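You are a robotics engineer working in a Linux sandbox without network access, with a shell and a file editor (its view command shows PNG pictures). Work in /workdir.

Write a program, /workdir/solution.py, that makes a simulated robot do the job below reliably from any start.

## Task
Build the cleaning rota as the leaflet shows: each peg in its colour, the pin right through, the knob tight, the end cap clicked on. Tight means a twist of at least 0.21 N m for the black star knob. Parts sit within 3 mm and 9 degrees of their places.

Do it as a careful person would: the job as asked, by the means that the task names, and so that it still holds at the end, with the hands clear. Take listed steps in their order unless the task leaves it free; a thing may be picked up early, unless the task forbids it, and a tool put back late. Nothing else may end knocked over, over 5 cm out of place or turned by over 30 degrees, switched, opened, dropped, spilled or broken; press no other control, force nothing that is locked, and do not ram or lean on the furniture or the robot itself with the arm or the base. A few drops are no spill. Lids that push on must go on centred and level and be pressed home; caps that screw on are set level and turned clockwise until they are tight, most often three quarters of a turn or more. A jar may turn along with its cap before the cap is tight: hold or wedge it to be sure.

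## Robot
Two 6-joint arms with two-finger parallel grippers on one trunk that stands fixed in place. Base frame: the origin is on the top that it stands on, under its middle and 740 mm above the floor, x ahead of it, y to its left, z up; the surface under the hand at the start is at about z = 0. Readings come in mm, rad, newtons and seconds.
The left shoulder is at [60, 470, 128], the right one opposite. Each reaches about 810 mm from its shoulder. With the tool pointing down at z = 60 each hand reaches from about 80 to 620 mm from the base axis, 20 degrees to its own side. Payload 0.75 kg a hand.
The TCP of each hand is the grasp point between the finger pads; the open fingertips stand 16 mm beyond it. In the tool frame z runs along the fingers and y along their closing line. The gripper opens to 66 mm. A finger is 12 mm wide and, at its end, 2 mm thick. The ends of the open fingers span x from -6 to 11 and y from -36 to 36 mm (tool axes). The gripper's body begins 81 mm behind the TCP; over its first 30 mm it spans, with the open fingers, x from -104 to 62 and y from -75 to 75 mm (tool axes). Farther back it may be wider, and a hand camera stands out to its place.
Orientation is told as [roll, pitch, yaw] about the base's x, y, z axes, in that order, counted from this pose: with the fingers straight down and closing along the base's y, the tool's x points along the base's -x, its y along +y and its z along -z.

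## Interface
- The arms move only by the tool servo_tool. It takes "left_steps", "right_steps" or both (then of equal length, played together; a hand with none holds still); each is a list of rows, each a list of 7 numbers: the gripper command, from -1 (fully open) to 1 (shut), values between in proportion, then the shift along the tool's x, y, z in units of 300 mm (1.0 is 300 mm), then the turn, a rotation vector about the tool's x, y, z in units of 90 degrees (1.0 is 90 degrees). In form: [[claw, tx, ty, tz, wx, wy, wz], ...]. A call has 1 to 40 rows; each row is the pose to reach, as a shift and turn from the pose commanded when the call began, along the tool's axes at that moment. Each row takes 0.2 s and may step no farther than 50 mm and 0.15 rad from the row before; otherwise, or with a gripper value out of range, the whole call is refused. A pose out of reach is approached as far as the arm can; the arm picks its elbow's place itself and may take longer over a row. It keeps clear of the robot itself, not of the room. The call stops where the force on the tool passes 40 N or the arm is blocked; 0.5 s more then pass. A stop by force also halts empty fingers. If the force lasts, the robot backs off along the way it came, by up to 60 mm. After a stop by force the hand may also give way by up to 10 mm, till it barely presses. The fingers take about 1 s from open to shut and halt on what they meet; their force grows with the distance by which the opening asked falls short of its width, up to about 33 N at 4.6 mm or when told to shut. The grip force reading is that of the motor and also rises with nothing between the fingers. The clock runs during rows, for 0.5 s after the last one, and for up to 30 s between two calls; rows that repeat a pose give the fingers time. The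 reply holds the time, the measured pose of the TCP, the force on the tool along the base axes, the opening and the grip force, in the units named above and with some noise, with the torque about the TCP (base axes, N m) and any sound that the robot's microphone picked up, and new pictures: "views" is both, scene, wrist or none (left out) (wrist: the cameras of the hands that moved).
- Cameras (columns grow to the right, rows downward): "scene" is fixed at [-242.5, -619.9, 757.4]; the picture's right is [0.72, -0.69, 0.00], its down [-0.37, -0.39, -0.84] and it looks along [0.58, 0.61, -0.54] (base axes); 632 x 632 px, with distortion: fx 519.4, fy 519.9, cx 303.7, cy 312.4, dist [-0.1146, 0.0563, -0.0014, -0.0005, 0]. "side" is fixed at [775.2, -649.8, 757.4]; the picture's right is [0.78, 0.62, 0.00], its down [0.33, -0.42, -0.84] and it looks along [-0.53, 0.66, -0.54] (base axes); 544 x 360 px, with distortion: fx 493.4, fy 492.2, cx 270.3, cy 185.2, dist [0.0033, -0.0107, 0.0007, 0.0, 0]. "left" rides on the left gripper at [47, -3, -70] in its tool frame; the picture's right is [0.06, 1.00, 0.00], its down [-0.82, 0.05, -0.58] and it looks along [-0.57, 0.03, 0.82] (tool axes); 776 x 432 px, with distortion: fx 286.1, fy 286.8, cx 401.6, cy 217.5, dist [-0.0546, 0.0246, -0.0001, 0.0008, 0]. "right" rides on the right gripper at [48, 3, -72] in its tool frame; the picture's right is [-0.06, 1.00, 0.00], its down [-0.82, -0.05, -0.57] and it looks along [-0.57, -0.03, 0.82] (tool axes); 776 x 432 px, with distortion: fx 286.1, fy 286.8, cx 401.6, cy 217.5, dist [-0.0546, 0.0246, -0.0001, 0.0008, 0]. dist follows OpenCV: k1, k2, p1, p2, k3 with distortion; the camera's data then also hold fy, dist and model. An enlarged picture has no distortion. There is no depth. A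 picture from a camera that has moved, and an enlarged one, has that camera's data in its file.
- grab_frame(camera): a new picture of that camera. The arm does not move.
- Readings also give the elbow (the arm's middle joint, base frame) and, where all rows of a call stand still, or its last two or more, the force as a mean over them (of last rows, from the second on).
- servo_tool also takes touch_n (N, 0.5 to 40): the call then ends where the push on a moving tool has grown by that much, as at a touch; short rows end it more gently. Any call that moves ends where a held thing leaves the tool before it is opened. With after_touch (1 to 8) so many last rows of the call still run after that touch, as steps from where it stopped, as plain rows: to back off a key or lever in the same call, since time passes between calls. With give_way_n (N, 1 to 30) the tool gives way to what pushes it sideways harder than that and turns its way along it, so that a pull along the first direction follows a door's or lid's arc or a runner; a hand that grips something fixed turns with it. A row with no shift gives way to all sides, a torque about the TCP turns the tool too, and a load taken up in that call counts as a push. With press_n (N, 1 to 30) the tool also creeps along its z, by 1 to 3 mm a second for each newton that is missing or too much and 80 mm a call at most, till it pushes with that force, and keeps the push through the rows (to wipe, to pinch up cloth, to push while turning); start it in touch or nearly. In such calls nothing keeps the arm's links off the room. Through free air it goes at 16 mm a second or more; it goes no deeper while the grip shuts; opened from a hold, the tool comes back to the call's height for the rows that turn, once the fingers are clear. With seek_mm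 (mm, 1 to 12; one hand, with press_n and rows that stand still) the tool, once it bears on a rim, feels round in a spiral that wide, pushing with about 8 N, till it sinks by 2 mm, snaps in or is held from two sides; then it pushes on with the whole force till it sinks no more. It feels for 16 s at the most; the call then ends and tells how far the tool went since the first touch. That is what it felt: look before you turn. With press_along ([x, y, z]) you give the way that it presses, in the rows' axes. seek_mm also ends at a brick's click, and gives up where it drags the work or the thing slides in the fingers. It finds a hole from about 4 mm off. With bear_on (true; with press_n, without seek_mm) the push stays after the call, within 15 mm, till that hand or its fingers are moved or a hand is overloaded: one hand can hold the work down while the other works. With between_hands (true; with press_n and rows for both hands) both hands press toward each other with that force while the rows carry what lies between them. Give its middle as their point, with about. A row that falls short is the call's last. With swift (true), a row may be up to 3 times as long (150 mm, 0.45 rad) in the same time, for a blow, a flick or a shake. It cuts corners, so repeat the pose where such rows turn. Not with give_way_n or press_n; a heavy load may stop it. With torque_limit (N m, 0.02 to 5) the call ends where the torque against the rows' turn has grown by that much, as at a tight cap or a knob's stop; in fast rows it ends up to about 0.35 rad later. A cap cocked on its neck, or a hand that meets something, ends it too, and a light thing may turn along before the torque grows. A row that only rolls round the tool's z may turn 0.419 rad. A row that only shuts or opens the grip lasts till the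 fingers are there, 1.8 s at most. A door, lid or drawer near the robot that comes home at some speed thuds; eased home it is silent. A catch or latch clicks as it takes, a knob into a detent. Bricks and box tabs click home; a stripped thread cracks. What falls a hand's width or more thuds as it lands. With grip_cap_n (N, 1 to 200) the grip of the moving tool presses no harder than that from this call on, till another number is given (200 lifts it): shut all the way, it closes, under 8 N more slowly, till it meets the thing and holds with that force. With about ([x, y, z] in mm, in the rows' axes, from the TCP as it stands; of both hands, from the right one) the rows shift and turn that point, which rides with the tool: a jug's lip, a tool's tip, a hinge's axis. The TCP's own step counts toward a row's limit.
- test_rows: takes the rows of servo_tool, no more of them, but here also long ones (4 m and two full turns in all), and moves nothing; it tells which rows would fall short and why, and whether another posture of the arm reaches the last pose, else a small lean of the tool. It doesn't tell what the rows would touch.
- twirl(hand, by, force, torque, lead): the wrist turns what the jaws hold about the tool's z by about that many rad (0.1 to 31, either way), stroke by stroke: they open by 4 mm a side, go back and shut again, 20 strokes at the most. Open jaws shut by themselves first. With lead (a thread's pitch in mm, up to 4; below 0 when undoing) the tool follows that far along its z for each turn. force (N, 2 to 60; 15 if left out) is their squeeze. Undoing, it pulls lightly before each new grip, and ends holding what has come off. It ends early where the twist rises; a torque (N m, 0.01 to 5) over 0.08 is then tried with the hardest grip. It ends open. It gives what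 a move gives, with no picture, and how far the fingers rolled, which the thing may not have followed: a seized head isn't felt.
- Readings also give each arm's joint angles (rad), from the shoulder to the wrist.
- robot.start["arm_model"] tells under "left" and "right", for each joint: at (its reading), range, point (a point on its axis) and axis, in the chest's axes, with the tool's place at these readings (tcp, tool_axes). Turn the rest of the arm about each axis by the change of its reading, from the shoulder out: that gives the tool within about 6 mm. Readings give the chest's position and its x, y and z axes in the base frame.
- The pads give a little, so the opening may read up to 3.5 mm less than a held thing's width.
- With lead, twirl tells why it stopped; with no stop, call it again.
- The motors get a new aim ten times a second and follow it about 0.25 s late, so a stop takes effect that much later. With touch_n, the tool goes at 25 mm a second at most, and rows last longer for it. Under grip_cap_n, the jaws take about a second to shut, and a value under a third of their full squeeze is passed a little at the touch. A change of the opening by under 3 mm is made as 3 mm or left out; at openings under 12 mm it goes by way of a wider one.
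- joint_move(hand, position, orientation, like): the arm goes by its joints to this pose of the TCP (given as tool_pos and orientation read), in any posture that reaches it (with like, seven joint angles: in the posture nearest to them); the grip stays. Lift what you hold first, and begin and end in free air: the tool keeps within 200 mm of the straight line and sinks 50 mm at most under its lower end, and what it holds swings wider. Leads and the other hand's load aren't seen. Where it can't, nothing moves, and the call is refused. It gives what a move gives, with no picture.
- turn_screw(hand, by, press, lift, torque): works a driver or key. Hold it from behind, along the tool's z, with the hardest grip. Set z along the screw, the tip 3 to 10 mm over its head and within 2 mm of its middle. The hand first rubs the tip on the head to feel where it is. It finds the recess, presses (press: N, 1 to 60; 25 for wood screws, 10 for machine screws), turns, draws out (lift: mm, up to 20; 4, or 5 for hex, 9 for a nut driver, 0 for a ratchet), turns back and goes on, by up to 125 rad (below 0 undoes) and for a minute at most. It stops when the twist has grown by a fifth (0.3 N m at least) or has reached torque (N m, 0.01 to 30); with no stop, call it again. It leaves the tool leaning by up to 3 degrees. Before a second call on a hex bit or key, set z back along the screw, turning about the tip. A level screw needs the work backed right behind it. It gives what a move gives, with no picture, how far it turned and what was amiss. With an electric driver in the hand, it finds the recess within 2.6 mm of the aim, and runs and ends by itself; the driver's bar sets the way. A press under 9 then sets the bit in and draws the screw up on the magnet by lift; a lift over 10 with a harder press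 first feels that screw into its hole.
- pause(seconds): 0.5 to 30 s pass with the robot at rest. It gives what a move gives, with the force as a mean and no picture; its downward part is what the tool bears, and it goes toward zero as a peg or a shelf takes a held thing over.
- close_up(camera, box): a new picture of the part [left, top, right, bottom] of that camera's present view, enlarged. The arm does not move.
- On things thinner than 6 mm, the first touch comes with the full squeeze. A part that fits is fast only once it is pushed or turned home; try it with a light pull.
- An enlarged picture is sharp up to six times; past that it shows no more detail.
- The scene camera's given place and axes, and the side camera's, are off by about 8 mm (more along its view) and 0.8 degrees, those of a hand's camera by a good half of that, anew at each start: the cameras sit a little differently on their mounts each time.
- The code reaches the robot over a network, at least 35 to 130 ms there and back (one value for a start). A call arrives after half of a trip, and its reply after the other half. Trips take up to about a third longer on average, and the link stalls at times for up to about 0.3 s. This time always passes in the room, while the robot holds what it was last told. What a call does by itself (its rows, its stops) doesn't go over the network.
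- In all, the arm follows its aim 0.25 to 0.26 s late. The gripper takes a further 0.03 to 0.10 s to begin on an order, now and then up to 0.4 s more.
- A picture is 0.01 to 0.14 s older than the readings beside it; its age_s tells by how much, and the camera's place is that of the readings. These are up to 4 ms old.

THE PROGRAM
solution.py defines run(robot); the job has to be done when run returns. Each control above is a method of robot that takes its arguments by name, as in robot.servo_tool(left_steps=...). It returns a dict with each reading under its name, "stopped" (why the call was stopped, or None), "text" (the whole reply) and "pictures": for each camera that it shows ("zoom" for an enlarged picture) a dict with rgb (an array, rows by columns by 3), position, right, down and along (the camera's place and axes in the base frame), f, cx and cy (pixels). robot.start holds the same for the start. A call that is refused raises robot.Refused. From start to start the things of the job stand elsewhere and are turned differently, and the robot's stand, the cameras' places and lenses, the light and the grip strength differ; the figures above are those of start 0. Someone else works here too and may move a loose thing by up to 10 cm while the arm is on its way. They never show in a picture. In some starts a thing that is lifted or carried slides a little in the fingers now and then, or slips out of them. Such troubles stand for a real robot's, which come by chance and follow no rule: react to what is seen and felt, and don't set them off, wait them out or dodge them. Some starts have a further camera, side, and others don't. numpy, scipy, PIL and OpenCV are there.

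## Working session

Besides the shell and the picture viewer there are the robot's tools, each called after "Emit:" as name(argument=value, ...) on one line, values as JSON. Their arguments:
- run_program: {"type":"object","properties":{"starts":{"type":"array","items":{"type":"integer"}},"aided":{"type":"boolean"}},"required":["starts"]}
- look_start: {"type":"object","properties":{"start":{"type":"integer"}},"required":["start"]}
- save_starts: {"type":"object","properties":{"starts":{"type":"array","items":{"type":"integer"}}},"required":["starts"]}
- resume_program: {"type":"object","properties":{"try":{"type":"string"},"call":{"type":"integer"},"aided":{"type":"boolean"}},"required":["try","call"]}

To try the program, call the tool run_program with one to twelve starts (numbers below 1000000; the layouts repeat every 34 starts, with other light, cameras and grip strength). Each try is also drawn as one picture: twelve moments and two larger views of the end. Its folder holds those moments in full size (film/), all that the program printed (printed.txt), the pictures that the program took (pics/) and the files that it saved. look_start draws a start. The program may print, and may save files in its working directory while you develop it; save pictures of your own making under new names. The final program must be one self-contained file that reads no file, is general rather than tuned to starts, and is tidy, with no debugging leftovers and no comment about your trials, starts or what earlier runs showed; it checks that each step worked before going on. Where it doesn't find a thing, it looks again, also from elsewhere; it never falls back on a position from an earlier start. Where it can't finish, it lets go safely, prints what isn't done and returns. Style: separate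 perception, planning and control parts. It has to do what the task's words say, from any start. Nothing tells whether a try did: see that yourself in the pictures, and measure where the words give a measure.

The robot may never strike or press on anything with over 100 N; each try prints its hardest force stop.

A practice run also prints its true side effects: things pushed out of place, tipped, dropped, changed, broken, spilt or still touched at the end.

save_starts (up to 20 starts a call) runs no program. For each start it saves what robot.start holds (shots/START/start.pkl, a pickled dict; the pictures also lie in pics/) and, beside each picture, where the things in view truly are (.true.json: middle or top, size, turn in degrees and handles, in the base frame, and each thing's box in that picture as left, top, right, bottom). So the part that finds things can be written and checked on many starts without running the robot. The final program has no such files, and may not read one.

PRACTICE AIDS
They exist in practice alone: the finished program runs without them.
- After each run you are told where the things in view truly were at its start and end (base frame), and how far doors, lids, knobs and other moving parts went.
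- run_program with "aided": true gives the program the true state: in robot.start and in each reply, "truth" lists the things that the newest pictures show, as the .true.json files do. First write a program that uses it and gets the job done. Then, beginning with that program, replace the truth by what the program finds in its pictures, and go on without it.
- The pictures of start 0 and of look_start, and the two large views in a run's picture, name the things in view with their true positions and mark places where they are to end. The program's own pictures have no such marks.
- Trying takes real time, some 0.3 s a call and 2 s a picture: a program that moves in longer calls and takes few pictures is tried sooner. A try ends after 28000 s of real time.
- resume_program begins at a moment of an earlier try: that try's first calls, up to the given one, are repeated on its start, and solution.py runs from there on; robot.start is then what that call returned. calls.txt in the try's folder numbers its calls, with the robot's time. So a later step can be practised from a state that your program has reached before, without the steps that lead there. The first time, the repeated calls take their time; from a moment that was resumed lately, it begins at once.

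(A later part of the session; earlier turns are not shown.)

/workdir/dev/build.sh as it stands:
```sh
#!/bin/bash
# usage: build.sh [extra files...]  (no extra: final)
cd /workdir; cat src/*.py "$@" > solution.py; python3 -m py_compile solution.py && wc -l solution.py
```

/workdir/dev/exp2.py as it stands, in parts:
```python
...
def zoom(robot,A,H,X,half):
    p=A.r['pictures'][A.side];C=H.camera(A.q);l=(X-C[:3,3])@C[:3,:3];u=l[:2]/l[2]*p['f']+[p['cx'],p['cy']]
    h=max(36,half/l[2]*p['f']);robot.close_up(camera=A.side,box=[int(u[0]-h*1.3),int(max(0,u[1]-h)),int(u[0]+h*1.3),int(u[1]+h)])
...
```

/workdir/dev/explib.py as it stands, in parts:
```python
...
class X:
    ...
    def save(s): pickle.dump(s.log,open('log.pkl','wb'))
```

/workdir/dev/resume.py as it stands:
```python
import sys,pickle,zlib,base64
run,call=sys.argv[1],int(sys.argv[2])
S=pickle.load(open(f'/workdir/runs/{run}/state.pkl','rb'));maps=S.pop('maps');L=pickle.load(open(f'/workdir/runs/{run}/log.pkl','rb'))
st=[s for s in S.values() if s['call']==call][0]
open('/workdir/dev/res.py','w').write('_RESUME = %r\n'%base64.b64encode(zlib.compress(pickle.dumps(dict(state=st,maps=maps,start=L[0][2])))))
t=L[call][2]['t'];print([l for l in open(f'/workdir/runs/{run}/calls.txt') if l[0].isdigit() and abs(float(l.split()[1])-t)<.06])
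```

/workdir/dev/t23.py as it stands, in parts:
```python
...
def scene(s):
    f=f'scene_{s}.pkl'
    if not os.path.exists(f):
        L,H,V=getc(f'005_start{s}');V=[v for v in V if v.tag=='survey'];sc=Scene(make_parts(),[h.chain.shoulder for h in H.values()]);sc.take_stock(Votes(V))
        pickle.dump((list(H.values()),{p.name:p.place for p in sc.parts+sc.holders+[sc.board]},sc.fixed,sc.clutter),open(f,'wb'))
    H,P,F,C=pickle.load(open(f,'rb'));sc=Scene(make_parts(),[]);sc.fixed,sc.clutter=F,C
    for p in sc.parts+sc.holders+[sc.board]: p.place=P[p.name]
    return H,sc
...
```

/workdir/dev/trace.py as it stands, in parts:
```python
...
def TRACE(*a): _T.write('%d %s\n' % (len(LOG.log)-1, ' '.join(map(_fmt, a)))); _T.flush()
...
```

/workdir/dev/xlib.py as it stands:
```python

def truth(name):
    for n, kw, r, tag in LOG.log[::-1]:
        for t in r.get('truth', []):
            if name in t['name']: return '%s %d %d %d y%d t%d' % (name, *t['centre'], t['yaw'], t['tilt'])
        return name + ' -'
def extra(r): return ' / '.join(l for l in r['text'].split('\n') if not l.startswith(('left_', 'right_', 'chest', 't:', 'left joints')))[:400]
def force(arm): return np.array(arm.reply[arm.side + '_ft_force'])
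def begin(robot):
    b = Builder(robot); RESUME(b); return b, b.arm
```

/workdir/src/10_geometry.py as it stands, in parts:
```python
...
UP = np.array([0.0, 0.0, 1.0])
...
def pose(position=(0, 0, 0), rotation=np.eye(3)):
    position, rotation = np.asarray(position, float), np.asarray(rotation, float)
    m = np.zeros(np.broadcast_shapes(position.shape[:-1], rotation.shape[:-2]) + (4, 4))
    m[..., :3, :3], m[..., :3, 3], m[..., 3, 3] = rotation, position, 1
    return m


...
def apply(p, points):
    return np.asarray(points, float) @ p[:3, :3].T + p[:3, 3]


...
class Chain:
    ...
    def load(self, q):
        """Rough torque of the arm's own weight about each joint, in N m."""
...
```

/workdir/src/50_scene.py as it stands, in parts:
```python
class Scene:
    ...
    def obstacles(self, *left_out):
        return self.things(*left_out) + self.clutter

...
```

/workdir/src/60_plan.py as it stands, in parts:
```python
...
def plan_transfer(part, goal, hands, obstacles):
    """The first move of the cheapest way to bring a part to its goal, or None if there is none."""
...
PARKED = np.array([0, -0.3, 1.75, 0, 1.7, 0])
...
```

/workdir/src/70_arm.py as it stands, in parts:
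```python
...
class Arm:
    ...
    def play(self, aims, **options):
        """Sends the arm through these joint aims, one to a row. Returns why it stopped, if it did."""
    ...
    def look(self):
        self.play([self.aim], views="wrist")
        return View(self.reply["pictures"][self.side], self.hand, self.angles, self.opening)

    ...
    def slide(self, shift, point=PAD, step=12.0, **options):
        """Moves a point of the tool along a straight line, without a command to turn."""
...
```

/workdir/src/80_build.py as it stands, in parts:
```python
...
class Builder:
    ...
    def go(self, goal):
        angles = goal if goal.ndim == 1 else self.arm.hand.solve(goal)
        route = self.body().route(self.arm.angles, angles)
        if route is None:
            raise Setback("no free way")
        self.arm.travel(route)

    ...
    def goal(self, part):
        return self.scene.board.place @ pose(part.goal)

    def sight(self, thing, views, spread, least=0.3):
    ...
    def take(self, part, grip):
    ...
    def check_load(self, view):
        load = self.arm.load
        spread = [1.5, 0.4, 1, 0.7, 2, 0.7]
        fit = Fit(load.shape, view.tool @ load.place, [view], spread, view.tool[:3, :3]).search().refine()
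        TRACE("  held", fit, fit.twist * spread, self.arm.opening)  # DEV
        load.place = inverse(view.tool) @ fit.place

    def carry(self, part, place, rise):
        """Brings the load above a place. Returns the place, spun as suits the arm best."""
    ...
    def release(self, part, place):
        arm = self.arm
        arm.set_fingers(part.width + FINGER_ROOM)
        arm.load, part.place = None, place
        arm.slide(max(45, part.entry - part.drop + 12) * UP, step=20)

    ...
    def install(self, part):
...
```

```bash
cd /workdir && cat runs/011_start0/trace.txt | sed 's/ 36[0-9] / /g; s/pointer 29./P/; s/collar 31./C/; s/knob 31./K/' | cut -c1-330
```

```text
2   sight knob #1 s0.57 v1.00 [-0.3 0.4 0 0 0 0]
5   bring 2 [-0.3 0.7 -0.5]
6   shut 27.4 [0.8 0.2 1.0]
8   held #2 s0.49 v0.62 [-0.4 -0.1 1.1 0.1 -0.4 0] 27.4
11   sight board #3 s0.81 v0.32 [0.1 0.1 0.1 0 0 0]
11 foot [0.3 -0.1 20.6]
12 down 38 [0.3 0.2 37.8] [-6.7 1.0 -3.2] 0.0 -2.84 27.4 K 127 y-144 t1 C 74 y106 t6 P 57 y-86 t6 board 328 55 y-89 t0 
13 down 35 [0.1 0.2 35.7] [3.2 0.1 4.4] -0.1 -2.84 27.4 K 125 y-144 t1 C 74 y106 t6 P 57 y-86 t6 board 328 55 y-89 t0 
14 down 32 [-0.4 0.3 32.3] [2.5 0.3 4.2] -0.0 -2.84 27.4 K 122 y-144 t2 C 74 y106 t6 P 57 y-86 t6 board 328 55 y-89 t0 
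15 down 29 [-0.8 -0.9 29.5] [1.2 0.1 5.1] -0.1 -2.84 27.4 K 119 y-144 t2 C 74 y106 t6 P 57 y-86 t6 board 328 55 y-89 t0 
16 down 26 [0.0 -0.4 25.7] [0.9 -1.2 4.9] -0.0 -2.84 27.4 K 115 y-144 t2 C 74 y106 t6 P 57 y-86 t6 board 328 55 y-89 t0 
17 down 18 [0.1 -0.5 18.1] [0.6 -0.9 4.3] -0.1 -2.84 27.4 K 108 y-144 t2 C 74 y106 t6 P 57 y-86 t6 board 328 55 y-89 t0 
18 down 11 [-0.1 -0.5 10.9] [0.2 -1.3 4.5] -0.0 -2.84 27.4 K 100 y-144 t2 C 74 y106 t6 P 57 y-86 t6 board 328 55 y-89 t0 
19 down 9 [-0.2 0.2 9.3] [0.2 -1.5 4.5] -0.1 -2.83 27.4 K 99 y-144 t2 C 74 y106 t6 P 57 y-86 t6 board 328 55 y-89 t0 
20 down 7 [-0.2 0.2 7.3] [-1.3 2.3 7.3] -0.0 -2.83 27.0 K 97 y-146 t0 C 74 y106 t6 P 57 y-86 t6 board 328 55 y-89 t0 
21 down 5.5 [-0.2 0.2 7.3] [-0.8 1.4 12.5] 0.0 -2.84 27.0 K 97 y-146 t0 C 74 y106 t5 P 57 y-86 t6 board 328 55 y-89 t0 
22 down 4 [-0.3 0.2 7.0] [-3.2 2.5 21.2] -0.0 -2.84 27.0 K 97 y-146 t0 C 74 y106 t5 P 57 y-86 t6 board 328 55 y-89 t0 
24 roll [-0.2 -0.4 6.7] [-3.4 4.0 20.5] -0.0 -2.07 27.0 K 97 y169 t0 C 74 y106 t5 P 57 y-86 t6 board 328 55 y-89 t0 
25 roll [-0.5 -0.6 6.2] [-5.6 2.9 17.9] 0.0 -1.28 27.0 K 97 y124 t0 C 74 y106 t5 P 57 y-86 t6 board 328 55 y-89 t0 
26 roll [-0.8 -0.3 6.1] [-4.9 3.4 16.9] -0.0 -0.51 27.0 K 96 y79 t0 C 74 y106 t5 P 57 y-86 t6 board 328 55 y-89 t0 
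27 roll [-0.8 0.1 5.7] [-3.8 2.9 15.7] 0.0 0.27 27.0 K 96 y33 t0 C 74 y106 t5 P 57 y-86 t6 board 328 55 y-89 t0 
28 roll [-0.7 0.3 5.2] [-5.5 1.9 15.8] 0.1 1.05 26.6 K 96 y-12 t0 C 74 y106 t5 P 57 y-86 t6 board 328 55 y-89 t0 
29 roll [-0.4 0.3 4.6] [-3.8 2.3 15.9] 0.0 1.83 27.0 K 96 y-56 t0 C 74 y106 t5 P 57 y-86 t6 board 328 55 y-89 t0 
30 roll [-0.1 0.2 4.6] [-6.9 2.9 15.4] 0.0 2.62 27.0 K 96 y-102 t0 C 74 y106 t5 P 57 y-86 t6 board 328 55 y-89 t0 
32 open [-0.7 0.4 4.8] [-3.8 0.6 -1.6] -0.0 2.62 39.9 K 96 y-102 t0 C 74 y106 t5 P 57 y-86 t6 board 328 55 y-89 t0 
36 shut [0.2 -0.2 0.5] [1.0 -1.2 6.1] -0.1 -2.78 27.4 K 96 y-101 t0 C 74 y106 t5 P 57 y-86 t6 board 328 55 y-89 t0 
37 roll [-0.3 -0.7 0.4] [0.7 -0.2 7.4] 0.1 -2.02 27.0 K 96 y-146 t0 C 74 y106 t5 P 57 y-86 t6 board 328 55 y-89 t0 
38 roll [-0.8 -0.7 0.2] [-1.2 -1.1 6.0] -0.0 -1.23 27.0 K 95 y168 t0 C 74 y106 t5 P 57 y-86 t6 board 328 55 y-89 t0 
39 roll [-1.2 -0.4 0.1] [-3.1 -0.7 6.7] 0.0 -0.45 27.0 K 95 y122 t0 C 74 y106 t5 P 57 y-86 t6 board 328 55 y-89 t0 
40 roll [-1.2 0.2 0] [-0.2 -0.9 3.1] 0.0 0.33 27.0 K 95 y77 t0 C 74 y106 t5 P 57 y-86 t6 board 328 55 y-89 t0 
41 roll [-0.7 0.4 -0.3] [-0.2 -0.3 3.8] 0.1 1.10 27.0 K 95 y33 t0 C 74 y106 t5 P 57 y-86 t6 board 328 55 y-89 t0 
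42 roll [-0.3 0.5 -0.6] [-0.2 0.2 3.1] 0.1 1.88 27.0 K 95 y-13 t0 C 74 y106 t5 P 57 y-86 t6 board 328 55 y-89 t0 
43 roll [0.1 0.2 -0.8] [1.8 -2.2 4.0] -0.0 2.66 27.0 K 95 y-58 t0 C 74 y106 t5 P 57 y-86 t6 board 328 55 y-89 t0 
45 open [0.2 0.7 -0.9] [1.0 -0.8 2.8] 0.0 2.67 39.9 K 95 y-58 t0 C 74 y106 t5 P 57 y-86 t6 board 328 55 y-89 t0 
49 shut [0.3 -0.4 -1.5] [2.4 -0.6 2.7] -0.0 -2.80 27.0 K 95 y-58 t0 C 74 y106 t5 P 57 y-86 t6 board 328 55 y-89 t0 
50 roll [-0.1 -0.8 -1.6] [-0.7 1.1 2.8] 0.0 -2.04 27.0 K 95 y-102 t0 C 74 y106 t5 P 57 y-86 t6 board 328 55 y-89 t0 
51 roll [-0.9 -0.7 -2.2] [2.9 -1.3 5.0] 0.1 -1.25 27.0 K 94 y-148 t0 C 74 y106 t5 P 57 y-86 t6 board 328 55 y-89 t0 
52 roll [-1.2 -0.3 -2.3] [-0.5 0.6 2.5] 0.1 -0.47 27.0 K 94 y167 t0 C 74 y106 t5 P 57 y-86 t6 board 328 55 y-89 t0 
53 roll [-1.4 0.1 -2.2] [-5.2 1.6 0.8] -0.0 0.31 26.6 K 94 y122 t0 C 74 y106 t5 P 57 y-86 t6 board 328 55 y-89 t0 
54 roll [-0.8 0.6 -2.4] [-2.1 1.4 -0.2] -0.0 1.09 26.6 K 94 y78 t0 C 74 y106 t5 P 57 y-86 t6 board 328 55 y-89 t0 
55 roll [-0.2 0.7 -2.4] [1.2 -0.8 0.6] 0.1 1.87 26.6 K 94 y33 t0 C 74 y106 t5 P 57 y-86 t6 board 328 55 y-89 t0 
56 roll [0.1 0.2 -2.5] [1.5 -0.6 0.7] -0.0 2.65 26.6 K 94 y-12 t0 C 74 y106 t5 P 57 y-86 t6 board 328 55 y-89 t0 
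58 open [0.1 0.1 -2.5] [-0.9 0.7 0.1] 0.0 2.66 39.5 K 94 y-13 t0 C 74 y106 t5 P 57 y-86 t6 board 328 55 y-89 t0 
62 shut [-0.4 0 -3.0] [-5.1 2.2 1.1] 0.0 -2.80 27.0 K 94 y-12 t0 C 74 y106 t5 P 57 y-86 t6 board 328 55 y-89 t0 
63 roll [-0.5 -0.1 -3.1] [-1.6 -0.4 1.6] 0.0 -2.03 27.0 K 93 y-57 t0 C 74 y106 t5 P 57 y-86 t6 board 328 55 y-89 t0 
64 roll [-0.8 -0.3 -3.3] [-2.4 -1.6 4.5] 0.0 -1.24 27.0 K 93 y-103 t0 C 74 y106 t5 P 57 y-86 t6 board 328 55 y-89 t0 
65 roll [-0.9 -0.2 -3.4] [-4.0 -0.9 1.5] -0.0 -0.46 27.0 K 93 y-148 t0 C 74 y106 t5 P 57 y-86 t6 board 328 55 y-89 t0 
66 roll [-0.9 0 -3.4] [-3.3 0.2 1.7] -0.0 0.32 27.0 K 93 y167 t0 C 74 y106 t5 P 57 y-86 t6 board 328 55 y-89 t0 
67 roll [-0.8 -0.1 -3.3] [-1.8 -0.1 1.5] 0.1 1.09 26.6 K 93 y122 t0 C 74 y106 t5 P 57 y-86 t6 board 328 55 y-89 t0 
68 roll [-0.7 0.1 -3.4] [-3.7 -0.6 0.4] 0.1 1.87 26.6 K 93 y77 t0 C 74 y106 t5 P 57 y-86 t6 board 328 55 y-89 t0 
69 roll [-0.5 0.1 -3.5] [-0.6 -1.7 1.5] 0.1 2.65 26.6 K 92 y32 t0 C 74 y106 t5 P 57 y-86 t6 board 328 55 y-89 t0 
71 open [0.7 0.7 -3.7] [2.7 -1.6 2.0] 0.0 2.67 39.5 K 92 y32 t0 C 74 y106 t5 P 57 y-86 t6 board 328 55 y-89 t0 
75 shut [0.5 -0.6 -4.0] [0.5 0.6 3.1] -0.0 -2.80 27.0 K 92 y33 t0 C 74 y106 t5 P 57 y-86 t6 board 328 55 y-89 t0 
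76 roll [-0.1 -1.2 -4.4] [0.0 0.4 3.5] 0.1 -2.04 27.0 K 92 y-12 t0 C 74 y106 t5 P 57 y-86 t6 board 328 55 y-89 t0 
77 roll [-1.3 -1.3 -4.5] [-1.5 0.1 2.0] 0.1 -1.26 27.0 K 92 y-57 t0 C 74 y106 t5 P 57 y-86 t6 board 328 55 y-89 t0 
78 roll [-1.9 -0.4 -4.7] [0.2 -0.9 2.7] 0.0 -0.47 27.0 K 92 y-102 t0 C 74 y106 t5 P 57 y-86 t6 board 328 55 y-89 t0 
79 roll [-1.9 0.6 -4.8] [1.1 0.3 4.2] -0.0 0.30 27.0 K 92 y-147 t0 C 73 y106 t5 P 57 y-86 t6 board 328 55 y-89 t0 
80 roll [-1.1 1.2 -4.9] [-2.4 2.2 0.6] 0.1 1.07 26.6 K 92 y169 t0 C 73 y105 t5 P 57 y-86 t5 board 328 55 y-89 t0 
81 roll [0.0 1.2 -5.0] [-0.4 0.4 -0.1] 0.0 1.87 26.6 K 92 y123 t0 C 73 y105 t5 P 57 y-86 t5 board 328 55 y-89 t0 
82 roll [0.2 0.6 -5.0] [-0.8 0.9 -0.1] 0.1 2.63 26.6 K 91 y79 t0 C 73 y104 t5 P 57 y-86 t5 board 327 55 y-90 t0 
84 open [-0.3 0.7 -5.0] [-4.6 2.5 -1.7] -0.0 2.65 39.5 K 91 y79 t0 C 73 y104 t4 P 57 y-86 t5 board 327 55 y-90 t0 
88 shut [-0.2 -0.4 -5.1] [-4.2 -0.5 2.3] 0.0 -2.79 27.4 K 91 y79 t0 C 73 y104 t4 P 57 y-86 t4 board 327 55 y-90 t0 
89 roll [-0.7 -1.2 -5.3] [-0.8 -2.2 3.0] -0.0 -2.03 27.0 K 91 y34 t0 C 73 y104 t4 P 57 y-87 t4 board 327 55 y-90 t0 
90 roll [-1.5 -1.1 -5.4] [-4.2 -0.3 5.4] 0.1 -1.25 27.0 K 91 y-12 t0 C 73 y104 t4 P 57 y-87 t4 board 327 55 y-90 t0 
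91 roll [-1.9 -0.3 -5.3] [-4.2 -0.6 4.3] 0.0 -0.46 27.0 K 91 y-57 t0 C 73 y104 t3 P 57 y-87 t3 board 327 55 y-90 t0 
92 roll [-1.9 0.2 -5.4] [-2.3 -1.2 4.4] -0.0 0.32 27.0 K 91 y-102 t0 C 73 y103 t3 P 58 y-87 t3 board 327 55 y-90 t0 
93 roll [-1.4 0.8 -5.5] [-1.1 -1.4 2.8] -0.0 1.10 27.0 K 91 y-147 t0 C 73 y103 t3 P 58 y-87 t3 board 327 55 y-90 t0 
94 roll [-0.6 0.8 -5.7] [-0.6 -1.8 3.0] 0.0 1.88 27.0 K 90 y168 t0 C 73 y103 t2 P 58 y-88 t2 board 327 55 y-90 t0 
95 roll [-0.1 0.5 -5.9] [-0.2 -2.1 0.7] 0.0 2.66 26.6 K 90 y123 t0 C 73 y103 t2 P 58 y-88 t2 board 327 55 y-90 t0 
97 open [0.1 0.7 -5.8] [0.0 0.3 -1.7] 0.0 2.66 39.5 K 90 y123 t0 C 73 y103 t2 P 58 y-88 t2 board 327 55 y-90 t0 
101 shut [0.7 -0.9 -6.0] [-2.0 0.9 2.0] -0.1 -2.79 27.0 K 90 y123 t0 C 73 y103 t2 P 58 y-88 t2 board 327 55 y-90 t0 
102 roll [-0.5 -1.8 -6.4] [-2.4 -0.3 3.3] 0.1 -2.03 27.0 K 90 y78 t0 C 72 y103 t2 P 58 y-88 t2 board 327 55 y-90 t0 
103 roll [-2.4 -1.7 -6.5] [-6.4 1.4 1.9] 0.1 -1.24 27.0 K 90 y33 t0 C 72 y102 t1 P 58 y-88 t1 board 327 55 y-90 t0 
104 roll [-3.1 -0.5 -6.7] [-5.2 1.0 6.0] 0.1 -0.47 27.0 K 90 y-12 t0 C 72 y102 t1 P 58 y-88 t1 board 327 55 y-90 t0 
105 roll [-2.9 1.0 -6.9] [-3.0 2.6 5.9] 0.0 0.31 27.0 K 90 y-56 t0 C 72 y102 t0 P 58 y-88 t0 board 327 55 y-90 t0 
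106 roll [-1.4 2.0 -7.1] [-5.6 4.1 4.0] 0.0 1.09 27.0 K 90 y-101 t0 C 72 y102 t0 P 58 y-89 t0 board 327 55 y-90 t0 
107 roll [-0.2 1.6 -7.2] [-1.4 0.8 0.1] 0.3 1.85 27.0 K 89 y-145 t0 C 72 y102 t0 P 58 y-89 t0 board 327 55 y-90 t0 
108 STOP stopped in row 2 (left hand): the torque grew by the amount asked; the commanded pose is now the measured one
108 roll [1.1 2.5 -7.3] [-0.9 1.8 -0.1] -0.3 2.38 26.6 K 89 y-173 t0 C 72 y100 t0 pointer 289 58 y-90 t0 board 324 55 y-91 t0 stopped in row 2 (left hand): the torque grew by the amount asked; the commanded pose is now the measured one
110 fine [1.2 2.5 -7.3] [-2.5 1.2 0.2] 0.1 2.38 26.6 K 89 y-173 t0 C 72 y100 t0 pointer 289 58 y-90 t0 board 324 55 y-91 t0 
111 fine [1.1 2.4 -7.2] [0.2 -1.1 -0.4] 0.3 2.39 26.6 K 89 y-173 t0 C 72 y100 t0 pointer 289 58 y-90 t0 board 324 55 y-91 t0 
112 fine [1.8 2.6 -7.2] [4.7 0.4 0.8] 0.3 2.44 26.2 K 89 y-173 t0 C 72 y100 t0 pointer 289 58 y-90 t0 board 324 55 y-91 t0 
113 fine [1.9 2.7 -7.2] [-0.4 0.4 0.3] 0.4 2.46 26.2 K 89 y-173 t0 C 72 y100 t0 pointer 289 58 y-90 t0 board 324 55 y-91 t0 
114 fine [2.0 2.5 -7.1] [2.9 -0.5 0.4] 0.2 2.52 25.8 K 89 y-173 t0 C 72 y100 t0 pointer 288 58 y-91 t0 board 323 55 y-92 t0 
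115 fine [2.2 2.2 -7.2] [-1.6 1.3 -0.1] -0.1 2.57 25.5 K 89 y-173 t0 C 72 y100 t0 pointer 287 58 y-91 t0 board 322 55 y-92 t0 
116 fine [2.4 1.8 -7.0] [1.6 0.2 0.7] -0.1 2.63 23.9 K 89 y-173 t0 C 72 y100 t0 pointer 286 58 y-91 t0 board 321 55 y-92 t0 
117 fine [2.5 1.5 -7.0] [1.7 0.5 -0.7] 0.0 2.66 23.6 K 89 y-173 t0 C 72 y100 t0 pointer 286 58 y-91 t0 board 321 55 y-92 t0 
118 fine [2.9 1.3 -6.8] [4.3 -1.7 -0.1] 0.1 2.69 22.8 K 89 y-173 t0 C 72 y100 t0 pointer 285 58 y-91 t0 board 320 55 y-92 t0 
119 fine [3.1 1.0 -7.0] [4.1 -0.6 0.7] 0.1 2.73 22.4 K 89 y-173 t0 C 72 y100 t0 pointer 285 58 y-91 t0 board 320 55 y-92 t0 
120 fine [3.6 0.8 -6.9] [8.4 -3.3 0] 0.2 2.76 22.4 K 89 y-173 t0 C 72 y100 t0 pointer 285 58 y-91 t0 board 320 55 y-92 t0 
121 fine [3.3 0.8 -6.9] [2.3 -0.8 0.3] 0.5 2.77 22.4 knob 309 89 y-174 t0 C 72 y99 t0 pointer 285 58 y-91 t0 board 319 55 y-92 t0 
121 END cpu 2 mem 127
```

```bash
cd /workdir
python3 - <<'E'
import pickle,numpy as np
L=pickle.load(open('/workdir/runs/011_start0/log.pkl','rb'))
print([ (n,L[n][2]['left_ft_torque'][2]) for n in range(84,122) if 'left_ft_torque' in L[n][2]])
print([L[n][2]['right_ft_torque'][2] for n in range(84,122) if 'left_ft_torque' in L[n][2]])
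print([(n,L[n][2].get('t')) for n in range(95,110)])
print(L[97][2]['text'][:420])
from PIL import Image
import glob
fs=sorted(glob.glob('/workdir/runs/011_start0/pics/*zoom.png'))
W=Image.new('RGB',(1264,632))
for i,f in enumerate([fs[0],fs[-1]]): W.paste(Image.open(f).convert('RGB'),(i*632,0))
W.save('/tmp/a.png')
E
```

```text
[(84, -0.02), (85, -0.04), (86, 0.05), (87, -0.02), (88, 0.03), (89, -0.02), (90, 0.07), (91, 0.01), (92, -0.03), (93, -0.01), (94, 0.0), (95, 0.04), (97, 0.03), (98, 0.03), (99, -0.02), (100, -0.09), (101, -0.07), (102, 0.05), (103, 0.07), (104, 0.07), (105, 0.0), (106, 0.04), (107, 0.26), (108, -0.27), (110, 0.06), (111, 0.33), (112, 0.27), (113, 0.44), (114, 0.23), (115, -0.05), (116, -0.07), (117, 0.01), (118, 0.06), (119, 0.12), (120, 0.23), (121, 0.49)]
[-0.01, -0.02, 0.02, 0.01, 0.0, -0.02, -0.01, 0.01, -0.02, 0.01, -0.01, -0.02, -0.03, -0.03, 0.02, 0.01, 0.01, -0.01, 0.05, 0.01, 0.03, 0.02, -0.04, -0.01, 0.03, -0.02, -0.02, -0.01, 0.0, -0.03, 0.0, 0.01, 0.03, -0.01, 0.01, -0.01]
[(95, 585.9), (96, None), (97, 587.6), (98, 588.3), (99, 591.7), (100, 592.7), (101, 593.9), (102, 595.0), (103, 596.0), (104, 597.0), (105, 598.0), (106, 598.9), (107, 599.9), (108, 601.1), (109, None)]
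t: 587.6
left_tool_pos: [317.9, 367.2, 97.2]
left_orientation: [0.042, -0.002, -2.99]
left_ft_force: [0.0, 0.3, -1.7]
left_mean force: [0.91, 0.04, -0.99]
left_ft_torque: [-0.2, -0.18, 0.03]
left_width: 39.5
left_finger_force: 0.1
left_joint angles: [0.353, -0.173, 0.0, 2.218, 0.042, 1.077, -2.658]
left_elbow: [67.0, 468.0, 434.1]
right_tool_pos: [325.4, -471.3, 268.6]
right_orientation: [0.028, 0.005, 0.0]
right_ft_
```

View /tmp/a.png

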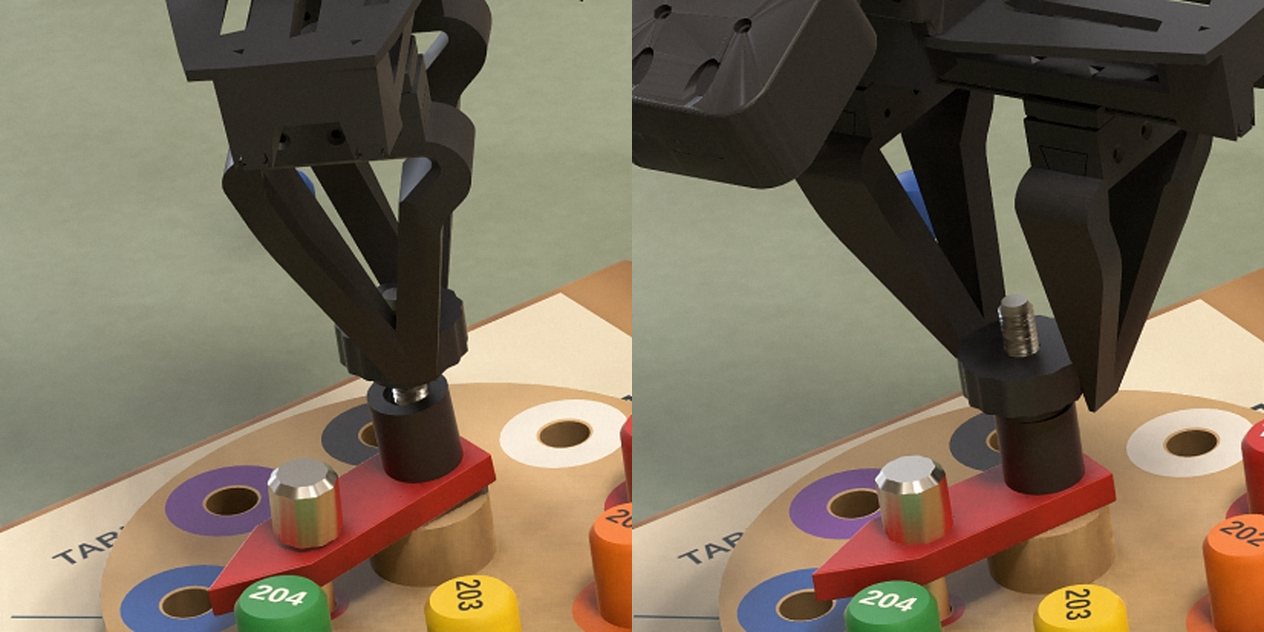

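```bash
cd /workdir && python3 dev/resume.py 011_start0 108 && cat > dev/xa.py <<'E'

def SPECIAL(*a): pass
def zoomscene(robot): robot.close_up(camera='scene', box=[150, 255, 210, 315])
def _run(robot):
    b, arm = begin(robot)
    part = b.part['knob']
    b.release(part, b.goal(part))
    b.sight(b.scene.board, [arm.look()], [4, 4, 0.3, 0.1, 0.1, 2], 0.2)
    part = b.part['cap']
    tr = plan_transfer(part, b.goal(part), b.hands[:1], b.scene.obstacles(part))
    b.take(part, tr.grip)
    place = b.carry(part, b.goal(part), part.entry + 14)
    view = arm.look(); b.check_load(view)
    b.sight(b.scene.board, [view], [1.5, 1.5, 0.3, 0.1, 0.1, 1], 0.2)
    spot = apply(b.scene.board.place, part.goal); place = pose(spot, place[:3, :3])
    foot = arm.load.place[:3, 3]; TRACE('foot', foot)
    def say(*a): TRACE(*a, apply(arm.tool, foot) - spot, force(arm), arm.opening, truth('cap'), truth('knob'), truth('board'), extra(arm.reply))
    for h in (20, 17, 14, 11, 8, 6, 4, 2, 0):
        miss = spot + h * UP - apply(arm.tool, foot)
        arm.slide(miss * [0.6, 0.6, 1], foot); say('down', h)
        if force(arm)[2] > 9: break
    zoomscene(robot)
    for k in range(14):
        arm.slide(-1.5 * UP, foot); say('press')
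        if force(arm)[2] > 32 or arm.reply['stopped']: break
    zoomscene(robot); b.check_load(arm.look())
    arm.aim, arm.slack = arm.angles * 0 + arm.aim, arm.slack
    arm.play([arm.angles] * 2); say('ease')
    b.release(part, place); say('off')
    b.sight(part, [arm.look()], [0.7, 0.7, 3, 0.5, 0.5, 0], 0); zoomscene(robot)
    b.install(b.part['plate']); TRACE(truth('plate'), truth('board'))
    b.go(PARKED)
E
bash dev/build.sh dev/trace.py dev/xlib.py dev/xa.py dev/res.py
```

```text
['381 601.1 s servo_tool\n', '382 601.1 s close_up\n']
1494 solution.py
```

Emit:
resume_program(try="011_start0", call=381, aided=true)

```text
start 0: the program ran to its end; ended at 682 s after 62 calls; force stops 1, the hardest at 40 N; side effects: none; picture: runs/012_start0/film.png
truly, at the start (base frame, mm): rota board middle [328.0, 367.0, 55.0], turned -89.0 degrees; flat spacer middle [160.0, -46.0, 4.0], turned -175.0 degrees; rota disc middle [236.0, 622.0, 14.0], turned -61.0 degrees; red room peg middle [321.0, 72.0, 26.0], turned -90.0 degrees; orange room peg middle [369.0, 118.0, 26.0], turned -90.0 degrees; yellow room peg middle [321.0, 164.0, 26.0], turned -90.0 degrees; green room peg middle [333.0, -40.0, 20.0], turned 119.0 degrees; blue room peg middle [369.0, 72.0, 26.0], turned -90.0 degrees; purple room peg middle [267.0, 210.0, 20.0], turned 39.0 degrees; black room peg middle [320.0, 207.0, 20.0], turned 96.0 degrees; white room peg middle [369.0, 26.0, 26.0], turned -90.0 degrees; red pointer middle [430.0, 675.0, 4.0], turned -118.0 degrees; lock pin middle [415.0, -35.0, 7.0], turned 80.0 degrees; tall collar middle [251.0, 167.0, 10.0], turned -4.0 degrees; title plate middle [430.0, 124.0, 31.0], turned -90.0 degrees; black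 star knob middle [226.0, 53.0, 8.0], turned 11.0 degrees
truly, at the end (base frame, mm): rota board middle [324.0, 367.0, 55.0], turned -91.0 degrees; rota disc middle [313.0, 367.0, 40.0], turned -92.0 degrees; red room peg middle [367.0, 343.0, 41.0], turned 123.0 degrees; orange room peg middle [334.0, 312.0, 41.0], turned -79.0 degrees; yellow room peg middle [289.0, 314.0, 41.0], turned -122.0 degrees; green room peg middle [259.0, 346.0, 41.0], turned -62.0 degrees; blue room peg middle [368.0, 73.0, 26.0], turned -90.0 degrees; purple room peg middle [267.0, 210.0, 20.0], turned 39.0 degrees; black room peg middle [320.0, 207.0, 20.0], turned 96.0 degrees; white room peg middle [368.0, 27.0, 26.0], turned -90.0 degrees; red pointer middle [289.0, 367.0, 58.0], turned -90.0 degrees; lock pin middle [280.0, 367.0, 48.0], turned -106.0 degrees; tall collar middle [315.0, 366.0, 72.0], turned 100.0 degrees; title plate middle [437.0, 365.0, 41.0], turned -91.0 degrees; black star knob middle [314.0, 367.0, 89.0], turned -173.0 degrees; end cap middle [314.0, 367.0, 109.0], turned 52.0 degrees
```

```bash
cd /workdir && cat runs/012_start0/trace.txt | cut -c1-330; python3 - <<'E'
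from PIL import Image
import glob
fs=sorted(glob.glob('/workdir/runs/012_start0/pics/*zoom.png'))[-3:]
W=Image.new('RGB',(1500,500))
for i,f in enumerate(fs): W.paste(Image.open(f).convert('RGB').resize((500,500)),(i*500,0))
W.save('/tmp/a.png')
E
```

```text
3   sight board #1 s0.78 v0.36 [-4.5 -0.3 0.1 0 0 -2.0]
6   sight cap #2 s0.89 v0.73 [-0.4 0.2 0 0 0 0]
8   bring 1 [0.0 -0.3 0.1]
9   shut 14.4 [-0.6 -0.8 -0.8]
11   held #3 s0.81 v0.33 [0.2 -0.2 -0.3 0 1.3 0] 14.4
13   held #4 s0.52 v0.33 [0.1 0 -0.1 -0.1 0.6 0] 14.4
13   sight board #5 s0.78 v0.29 [-0.2 -0.3 0.1 0 0 -0.2]
13 foot [2.0 -0.2 16.8]
14 down 20 [0.2 0.5 20.8] [0.8 0.6 5.4] 14.4 cap 314 367 128 y54 t1 knob 314 367 89 y-173 t0 board 324 367 55 y-91 t0 
15 down 17 [0.1 0.5 18.1] [0.7 0.4 5.8] 14.4 cap 314 367 125 y54 t1 knob 314 367 89 y-173 t0 board 324 367 55 y-91 t0 
16 down 14 [-0.7 0.3 13.2] [1.8 0.7 4.1] 14.4 cap 314 367 120 y54 t1 knob 314 367 89 y-173 t0 board 324 367 55 y-91 t0 
17 down 11 [0.2 0 11.6] [1.9 -0.3 5.2] 14.4 cap 314 367 119 y54 t1 knob 314 367 89 y-173 t0 board 324 367 55 y-91 t0 
18 down 8 [-0.4 0.1 7.4] [1.7 0.2 4.4] 14.4 cap 314 367 115 y54 t1 knob 314 367 89 y-173 t0 board 324 367 55 y-91 t0 
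19 down 6 [-0.5 0.3 5.9] [0.2 -0.5 4.7] 14.4 cap 314 367 113 y54 t1 knob 314 367 89 y-173 t0 board 324 367 55 y-91 t0 
20 down 4 [-0.2 0.2 3.9] [0.8 0.2 4.3] 14.4 cap 314 367 111 y54 t1 knob 314 367 89 y-173 t0 board 324 367 55 y-91 t0 
21 down 2 [-0.1 0 2.6] [-0.3 0.6 7.9] 14.4 cap 314 367 110 y54 t1 knob 314 367 89 y-173 t0 board 324 367 55 y-91 t0 
22 SOUND snap
22 down 0 [-0.5 0 1.4] [-1.7 1.2 16.0] 14.4 cap 314 367 109 y54 t1 knob 314 367 89 y-173 t0 board 324 367 55 y-91 t0 heard: snap
24 press [-0.3 -0.1 1.3] [-3.1 2.0 18.5] 14.4 cap 314 367 109 y54 t1 knob 314 367 89 y-173 t0 board 324 367 55 y-91 t0 
25 press [-0.2 -0.1 1.2] [-3.0 2.9 21.3] 14.4 cap 314 367 109 y54 t0 knob 314 367 89 y-173 t0 board 324 367 55 y-91 t0 
26 press [0 -0.1 0.7] [-5.2 3.0 24.6] 14.4 cap 314 367 109 y54 t1 knob 314 367 89 y-173 t0 board 324 367 55 y-91 t0 
27 press [0.2 -0.2 0.5] [-6.7 2.8 25.5] 14.4 cap 314 367 109 y54 t1 knob 314 367 89 y-173 t0 board 324 367 55 y-91 t0 
28 press [0.6 -0.3 -0.3] [-8.4 3.7 25.6] 14.4 cap 314 367 109 y53 t1 knob 314 367 89 y-173 t0 board 324 367 55 y-91 t0 
29 press [1.1 -0.4 -1.5] [-9.8 5.5 26.6] 14.1 cap 314 367 109 y53 t0 knob 314 367 89 y-173 t0 board 324 367 55 y-91 t0 
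30 press [1.5 -0.7 -2.6] [-11.3 5.3 27.6] 14.1 cap 314 367 109 y52 t0 knob 314 367 89 y-173 t0 board 324 367 55 y-91 t0 
31 press [2.1 -0.6 -3.4] [-9.5 5.6 28.3] 14.1 cap 314 367 109 y52 t0 knob 314 367 89 y-173 t0 board 324 367 55 y-91 t0 
32 press [2.4 -0.8 -3.9] [-10.5 4.1 31.6] 14.1 cap 314 367 109 y52 t0 knob 314 367 89 y-173 t0 board 324 367 55 y-91 t0 
33 press [2.5 -0.9 -4.1] [-11.5 4.7 37.7] 14.1 cap 314 367 109 y52 t0 knob 314 367 89 y-173 t0 board 324 367 55 y-91 t0 
35 STOP stopped in row 1 (left hand): the force on the tool passed its limit at 40 N (the readings are from after the stop); the commanded pose is now the measured one
35   held #6 s0.75 v0.30 [1.2 0.2 -3.2 0.2 4.4 0] 14.1
36 ease [2.4 -0.9 -3.6] [-1.7 0.3 0.1] 14.1 cap 314 367 109 y52 t0 knob 314 367 89 y-173 t0 board 324 367 55 y-91 t0 stops so far: 1, the hardest at 40 N
38 off [3.3 -0.5 38.8] [1.0 -0.2 -5.9] 25.1 cap 314 367 109 y52 t0 knob 314 367 89 y-173 t0 board 324 367 55 y-91 t0 stops so far: 1, the hardest at 40 N
39   sight cap #7 s0.85 v0.74 [-0.4 -0.2 2.0 0.1 0 0]
40 PLATE left 0.0 True t648 cpu2
42   sight plate #8 s0.67 v0.91 [0.2 -0.1 -0.1 0 0 0.1]
45   bring 2 [0.6 0.2 0.2]
46   shut 4.9 [-0.1 0.6 -0.4]
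48   held #9 s0.56 v0.72 [-0.7 -0.2 -0.1 -0.1 -1.3 -0.1] 4.9
50   held #10 s0.45 v0.72 [-0.6 0.2 1.0 -0.2 3.3 -0.1] 4.9
50   sight board #11 s0.74 v0.11 [0.2 0.1 -0.1 0 0 0.1]
50   aim [0.2 0.4 -0.1] tilt [-2.6 0.2 -0.2]
55   bring 3 [0.1 0.1 -0.5]
56   down 5.0 [0.0 -0.1 5.4] [1.0 -0.5 3.2]
57   down 1.0 [0.2 -0.1 1.6] [1.1 -1.1 4.2]
58   held #12 s0.40 v0.65 [-0.8 -0.2 0.9 0.7 -0.4 0] 4.9
61   sight plate #13 s0.35 v0.57 [0.0 0.5 -1.0 -0.1 0 0.8]
61 plate 437 365 41 y-91 t0 board 324 367 55 y-91 t0
62 END cpu 3 mem 141
```

View /tmp/a.png

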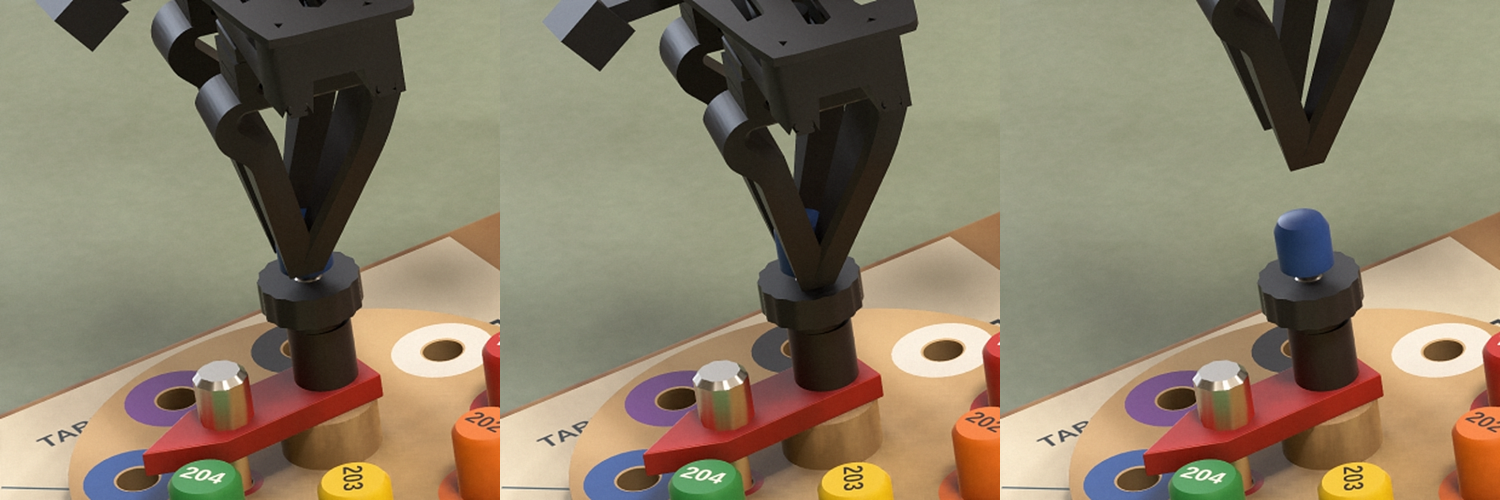

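```bash
cd /workdir
python3 dev/resume.py 009_start0 250 && cat > dev/xa.py <<'E'

def _run(robot):
    b, arm = begin(robot)
    b.check_load = lambda v: None
    part = b.part['purple peg']; disc = b.part['disc']
    tr = plan_transfer(part, b.goal(part), b.hands[:1], b.scene.obstacles(part))
    b.take(part, tr.grip)
    place = b.carry(part, b.goal(part), part.entry + 12)
    foot = arm.load.place[:3, 3]
    def others(): return [t['tilt'] for t in arm.reply['truth'] if t['name'].split()[0] in ('orange', 'yellow', 'green') or 'red room' in t['name']]
    k = 0
    for off in (1, 1.5, 2, 2.5, 3, 4):
        for d in range(5):
            k += 1; a = k * 1.35
            b.sight(disc, [arm.look()], [1.5, 1.5, 0.7, 0.1, 0.1, 1.5], 0.2)
            spot = apply(disc.place, np.subtract(part.goal, disc.goal)); o = off * np.array([np.cos(a), np.sin(a), 0])
            out = []
            for h in (7, 3, -2, -6):
                miss = spot + o + (h + part.entry) * UP - apply(arm.tool, foot)
                arm.slide(miss * [1 if h > 5 else 0.5 * (h > -3), 1 if h > 5 else 0.5 * (h > -3), 1], foot, 4)
                if h < 5: out += [apply(arm.tool, foot) - spot - part.entry * UP] + [force(arm)[2], truth('disc')[5:]] * (h < 0)
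                if force(arm)[2] > 12: break
            TRACE('off', o[:2], *out, truth('purple').split()[-1], others(), extra(arm.reply))
            if max(others(), default=0) > 30: return
            arm.slide(((spot - apply(arm.tool, foot))[2] + part.entry + 12) * UP, foot, 6)
E
bash dev/build.sh dev/trace.py dev/xlib.py dev/xa.py dev/res.py
```

```text
['250 439.0 s servo_tool\n']
1487 solution.py
```

Emit:
resume_program(try="009_start0", call=250, aided=true)

```text
start 0: the program ran to its end; ended at 508 s after 55 calls; force stops 0; side effects: rt peg purple is still touched; picture: runs/013_start0/film.png
truly, at the start (base frame, mm): rota board middle [328.0, 367.0, 55.0], turned -89.0 degrees; flat spacer middle [160.0, -46.0, 4.0], turned -175.0 degrees; rota disc middle [236.0, 622.0, 14.0], turned -61.0 degrees; red room peg middle [321.0, 72.0, 26.0], turned -90.0 degrees; orange room peg middle [369.0, 118.0, 26.0], turned -90.0 degrees; yellow room peg middle [321.0, 164.0, 26.0], turned -90.0 degrees; green room peg middle [333.0, -40.0, 20.0], turned 119.0 degrees; blue room peg middle [369.0, 72.0, 26.0], turned -90.0 degrees; purple room peg middle [267.0, 210.0, 20.0], turned 39.0 degrees; black room peg middle [320.0, 207.0, 20.0], turned 96.0 degrees; white room peg middle [369.0, 26.0, 26.0], turned -90.0 degrees; red pointer middle [430.0, 675.0, 4.0], turned -118.0 degrees; lock pin middle [415.0, -35.0, 7.0], turned 80.0 degrees; tall collar middle [251.0, 167.0, 10.0], turned -4.0 degrees; title plate middle [430.0, 124.0, 31.0], turned -90.0 degrees; black star knob middle [226.0, 53.0, 8.0], turned 11.0 degrees
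truly, at the end (base frame, mm): rota board middle [329.0, 367.0, 55.0], turned -89.0 degrees; rota disc middle [318.0, 367.0, 41.0], turned -90.0 degrees; red room peg middle [391.0, 405.0, 48.0], turned 46.0 degrees; orange room peg middle [340.0, 315.0, 51.0], turned 33.0 degrees; yellow room peg middle [322.0, 227.0, 11.0], turned 104.0 degrees; green room peg middle [265.0, 345.0, 42.0], turned -146.0 degrees; blue room peg middle [368.0, 73.0, 26.0], turned -90.0 degrees; purple room peg middle [292.0, 417.0, 55.0], turned 62.0 degrees; black room peg middle [318.0, 205.0, 20.0], turned 119.0 degrees; white room peg middle [368.0, 27.0, 26.0], turned -90.0 degrees; red pointer middle [294.0, 367.0, 57.0], turned -88.0 degrees; lock pin middle [286.0, 366.0, 48.0], turned -96.0 degrees; tall collar middle [251.0, 167.0, 10.0], turned -4.0 degrees; title plate middle [430.0, 124.0, 31.0], turned -90.0 degrees; black star knob middle [226.0, 53.0, 8.0], turned 11.0 degrees; end cap middle [409.0, 588.0, 8.0], turned 82.0 degrees
```

```bash
cd /workdir && cat runs/013_start0/trace.txt | grep -v "sight disc" | cut -c1-250
```

```text
2   sight purple peg #1 s0.81 v0.63 [-0.3 0.1 0 0 0 0]
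4   bring 1 [-0.2 -0.2 0.3]
5   shut 19.4 [0.1 0.5 0]
13 off [0.2 1.0] [0.0 0.7 2.9] [1.2 0.4 -1.1] 5.2 318 367 40 y-90 t0 [0.0 0.4 -5.5] 5.4 318 367 40 y-90 t0 t1 [0, 0, 0, 0] 
19 off [-0.9 0.4] [-1.3 0.2 2.7] [-1.1 0.2 -0.8] 4.9 318 367 40 y-89 t0 [-0.4 -0.6 -6.5] 4.9 318 367 40 y-89 t0 t1 [0, 0, 0, 0] 
25 off [-0.6 -0.8] [-0.7 -0.7 3.4] [-0.6 -1.1 -2.1] 4.6 318 367 40 y-88 t0 [-0.6 -1.0 -5.7] 3.6 318 367 40 y-87 t0 t1 [0, 0, 0, 0] 
31 off [0.6 -0.8] [-0.5 -0.6 3.2] [0.8 -1.0 -0.7] 5.9 318 367 40 y-87 t0 [0.7 -0.8 -5.3] 4.7 318 366 40 y-87 t0 t1 [0, 0, 0, 0] 
37 off [0.9 0.5] [1.3 0.4 3.0] [1.1 0.4 -1.7] 5.5 318 366 40 y-87 t0 [1.4 0.4 -6.9] 4.8 318 366 40 y-88 t0 t1 [0, 0, 0, 0] 
43 off [-0.4 1.5] [-0.3 1.4 3.5] [-0.1 1.1 -1.5] 5.1 318 367 40 y-88 t0 [-1.0 0.7 -6.0] 5.3 318 367 40 y-87 t0 t1 [0, 0, 0, 0] 
49 off [-1.5 0] [-2.1 0.3 3.1] [-1.4 -0.1 -0.8] 5.0 318 367 40 y-87 t0 [-1.0 -0.6 -6.9] 5.0 318 367 40 y-86 t0 t1 [0, 0, 0, 0] 
55 off [-0.3 -1.5] [0.1 -2.2 2.8] [0.0 -1.7 -1.8] 5.4 319 368 40 y-89 t2 [0 -2.1 -4.4] 6.4 318 367 41 y-90 t3 t1 [91, 78, 79, 3] 
55 END cpu 3 mem 190
```

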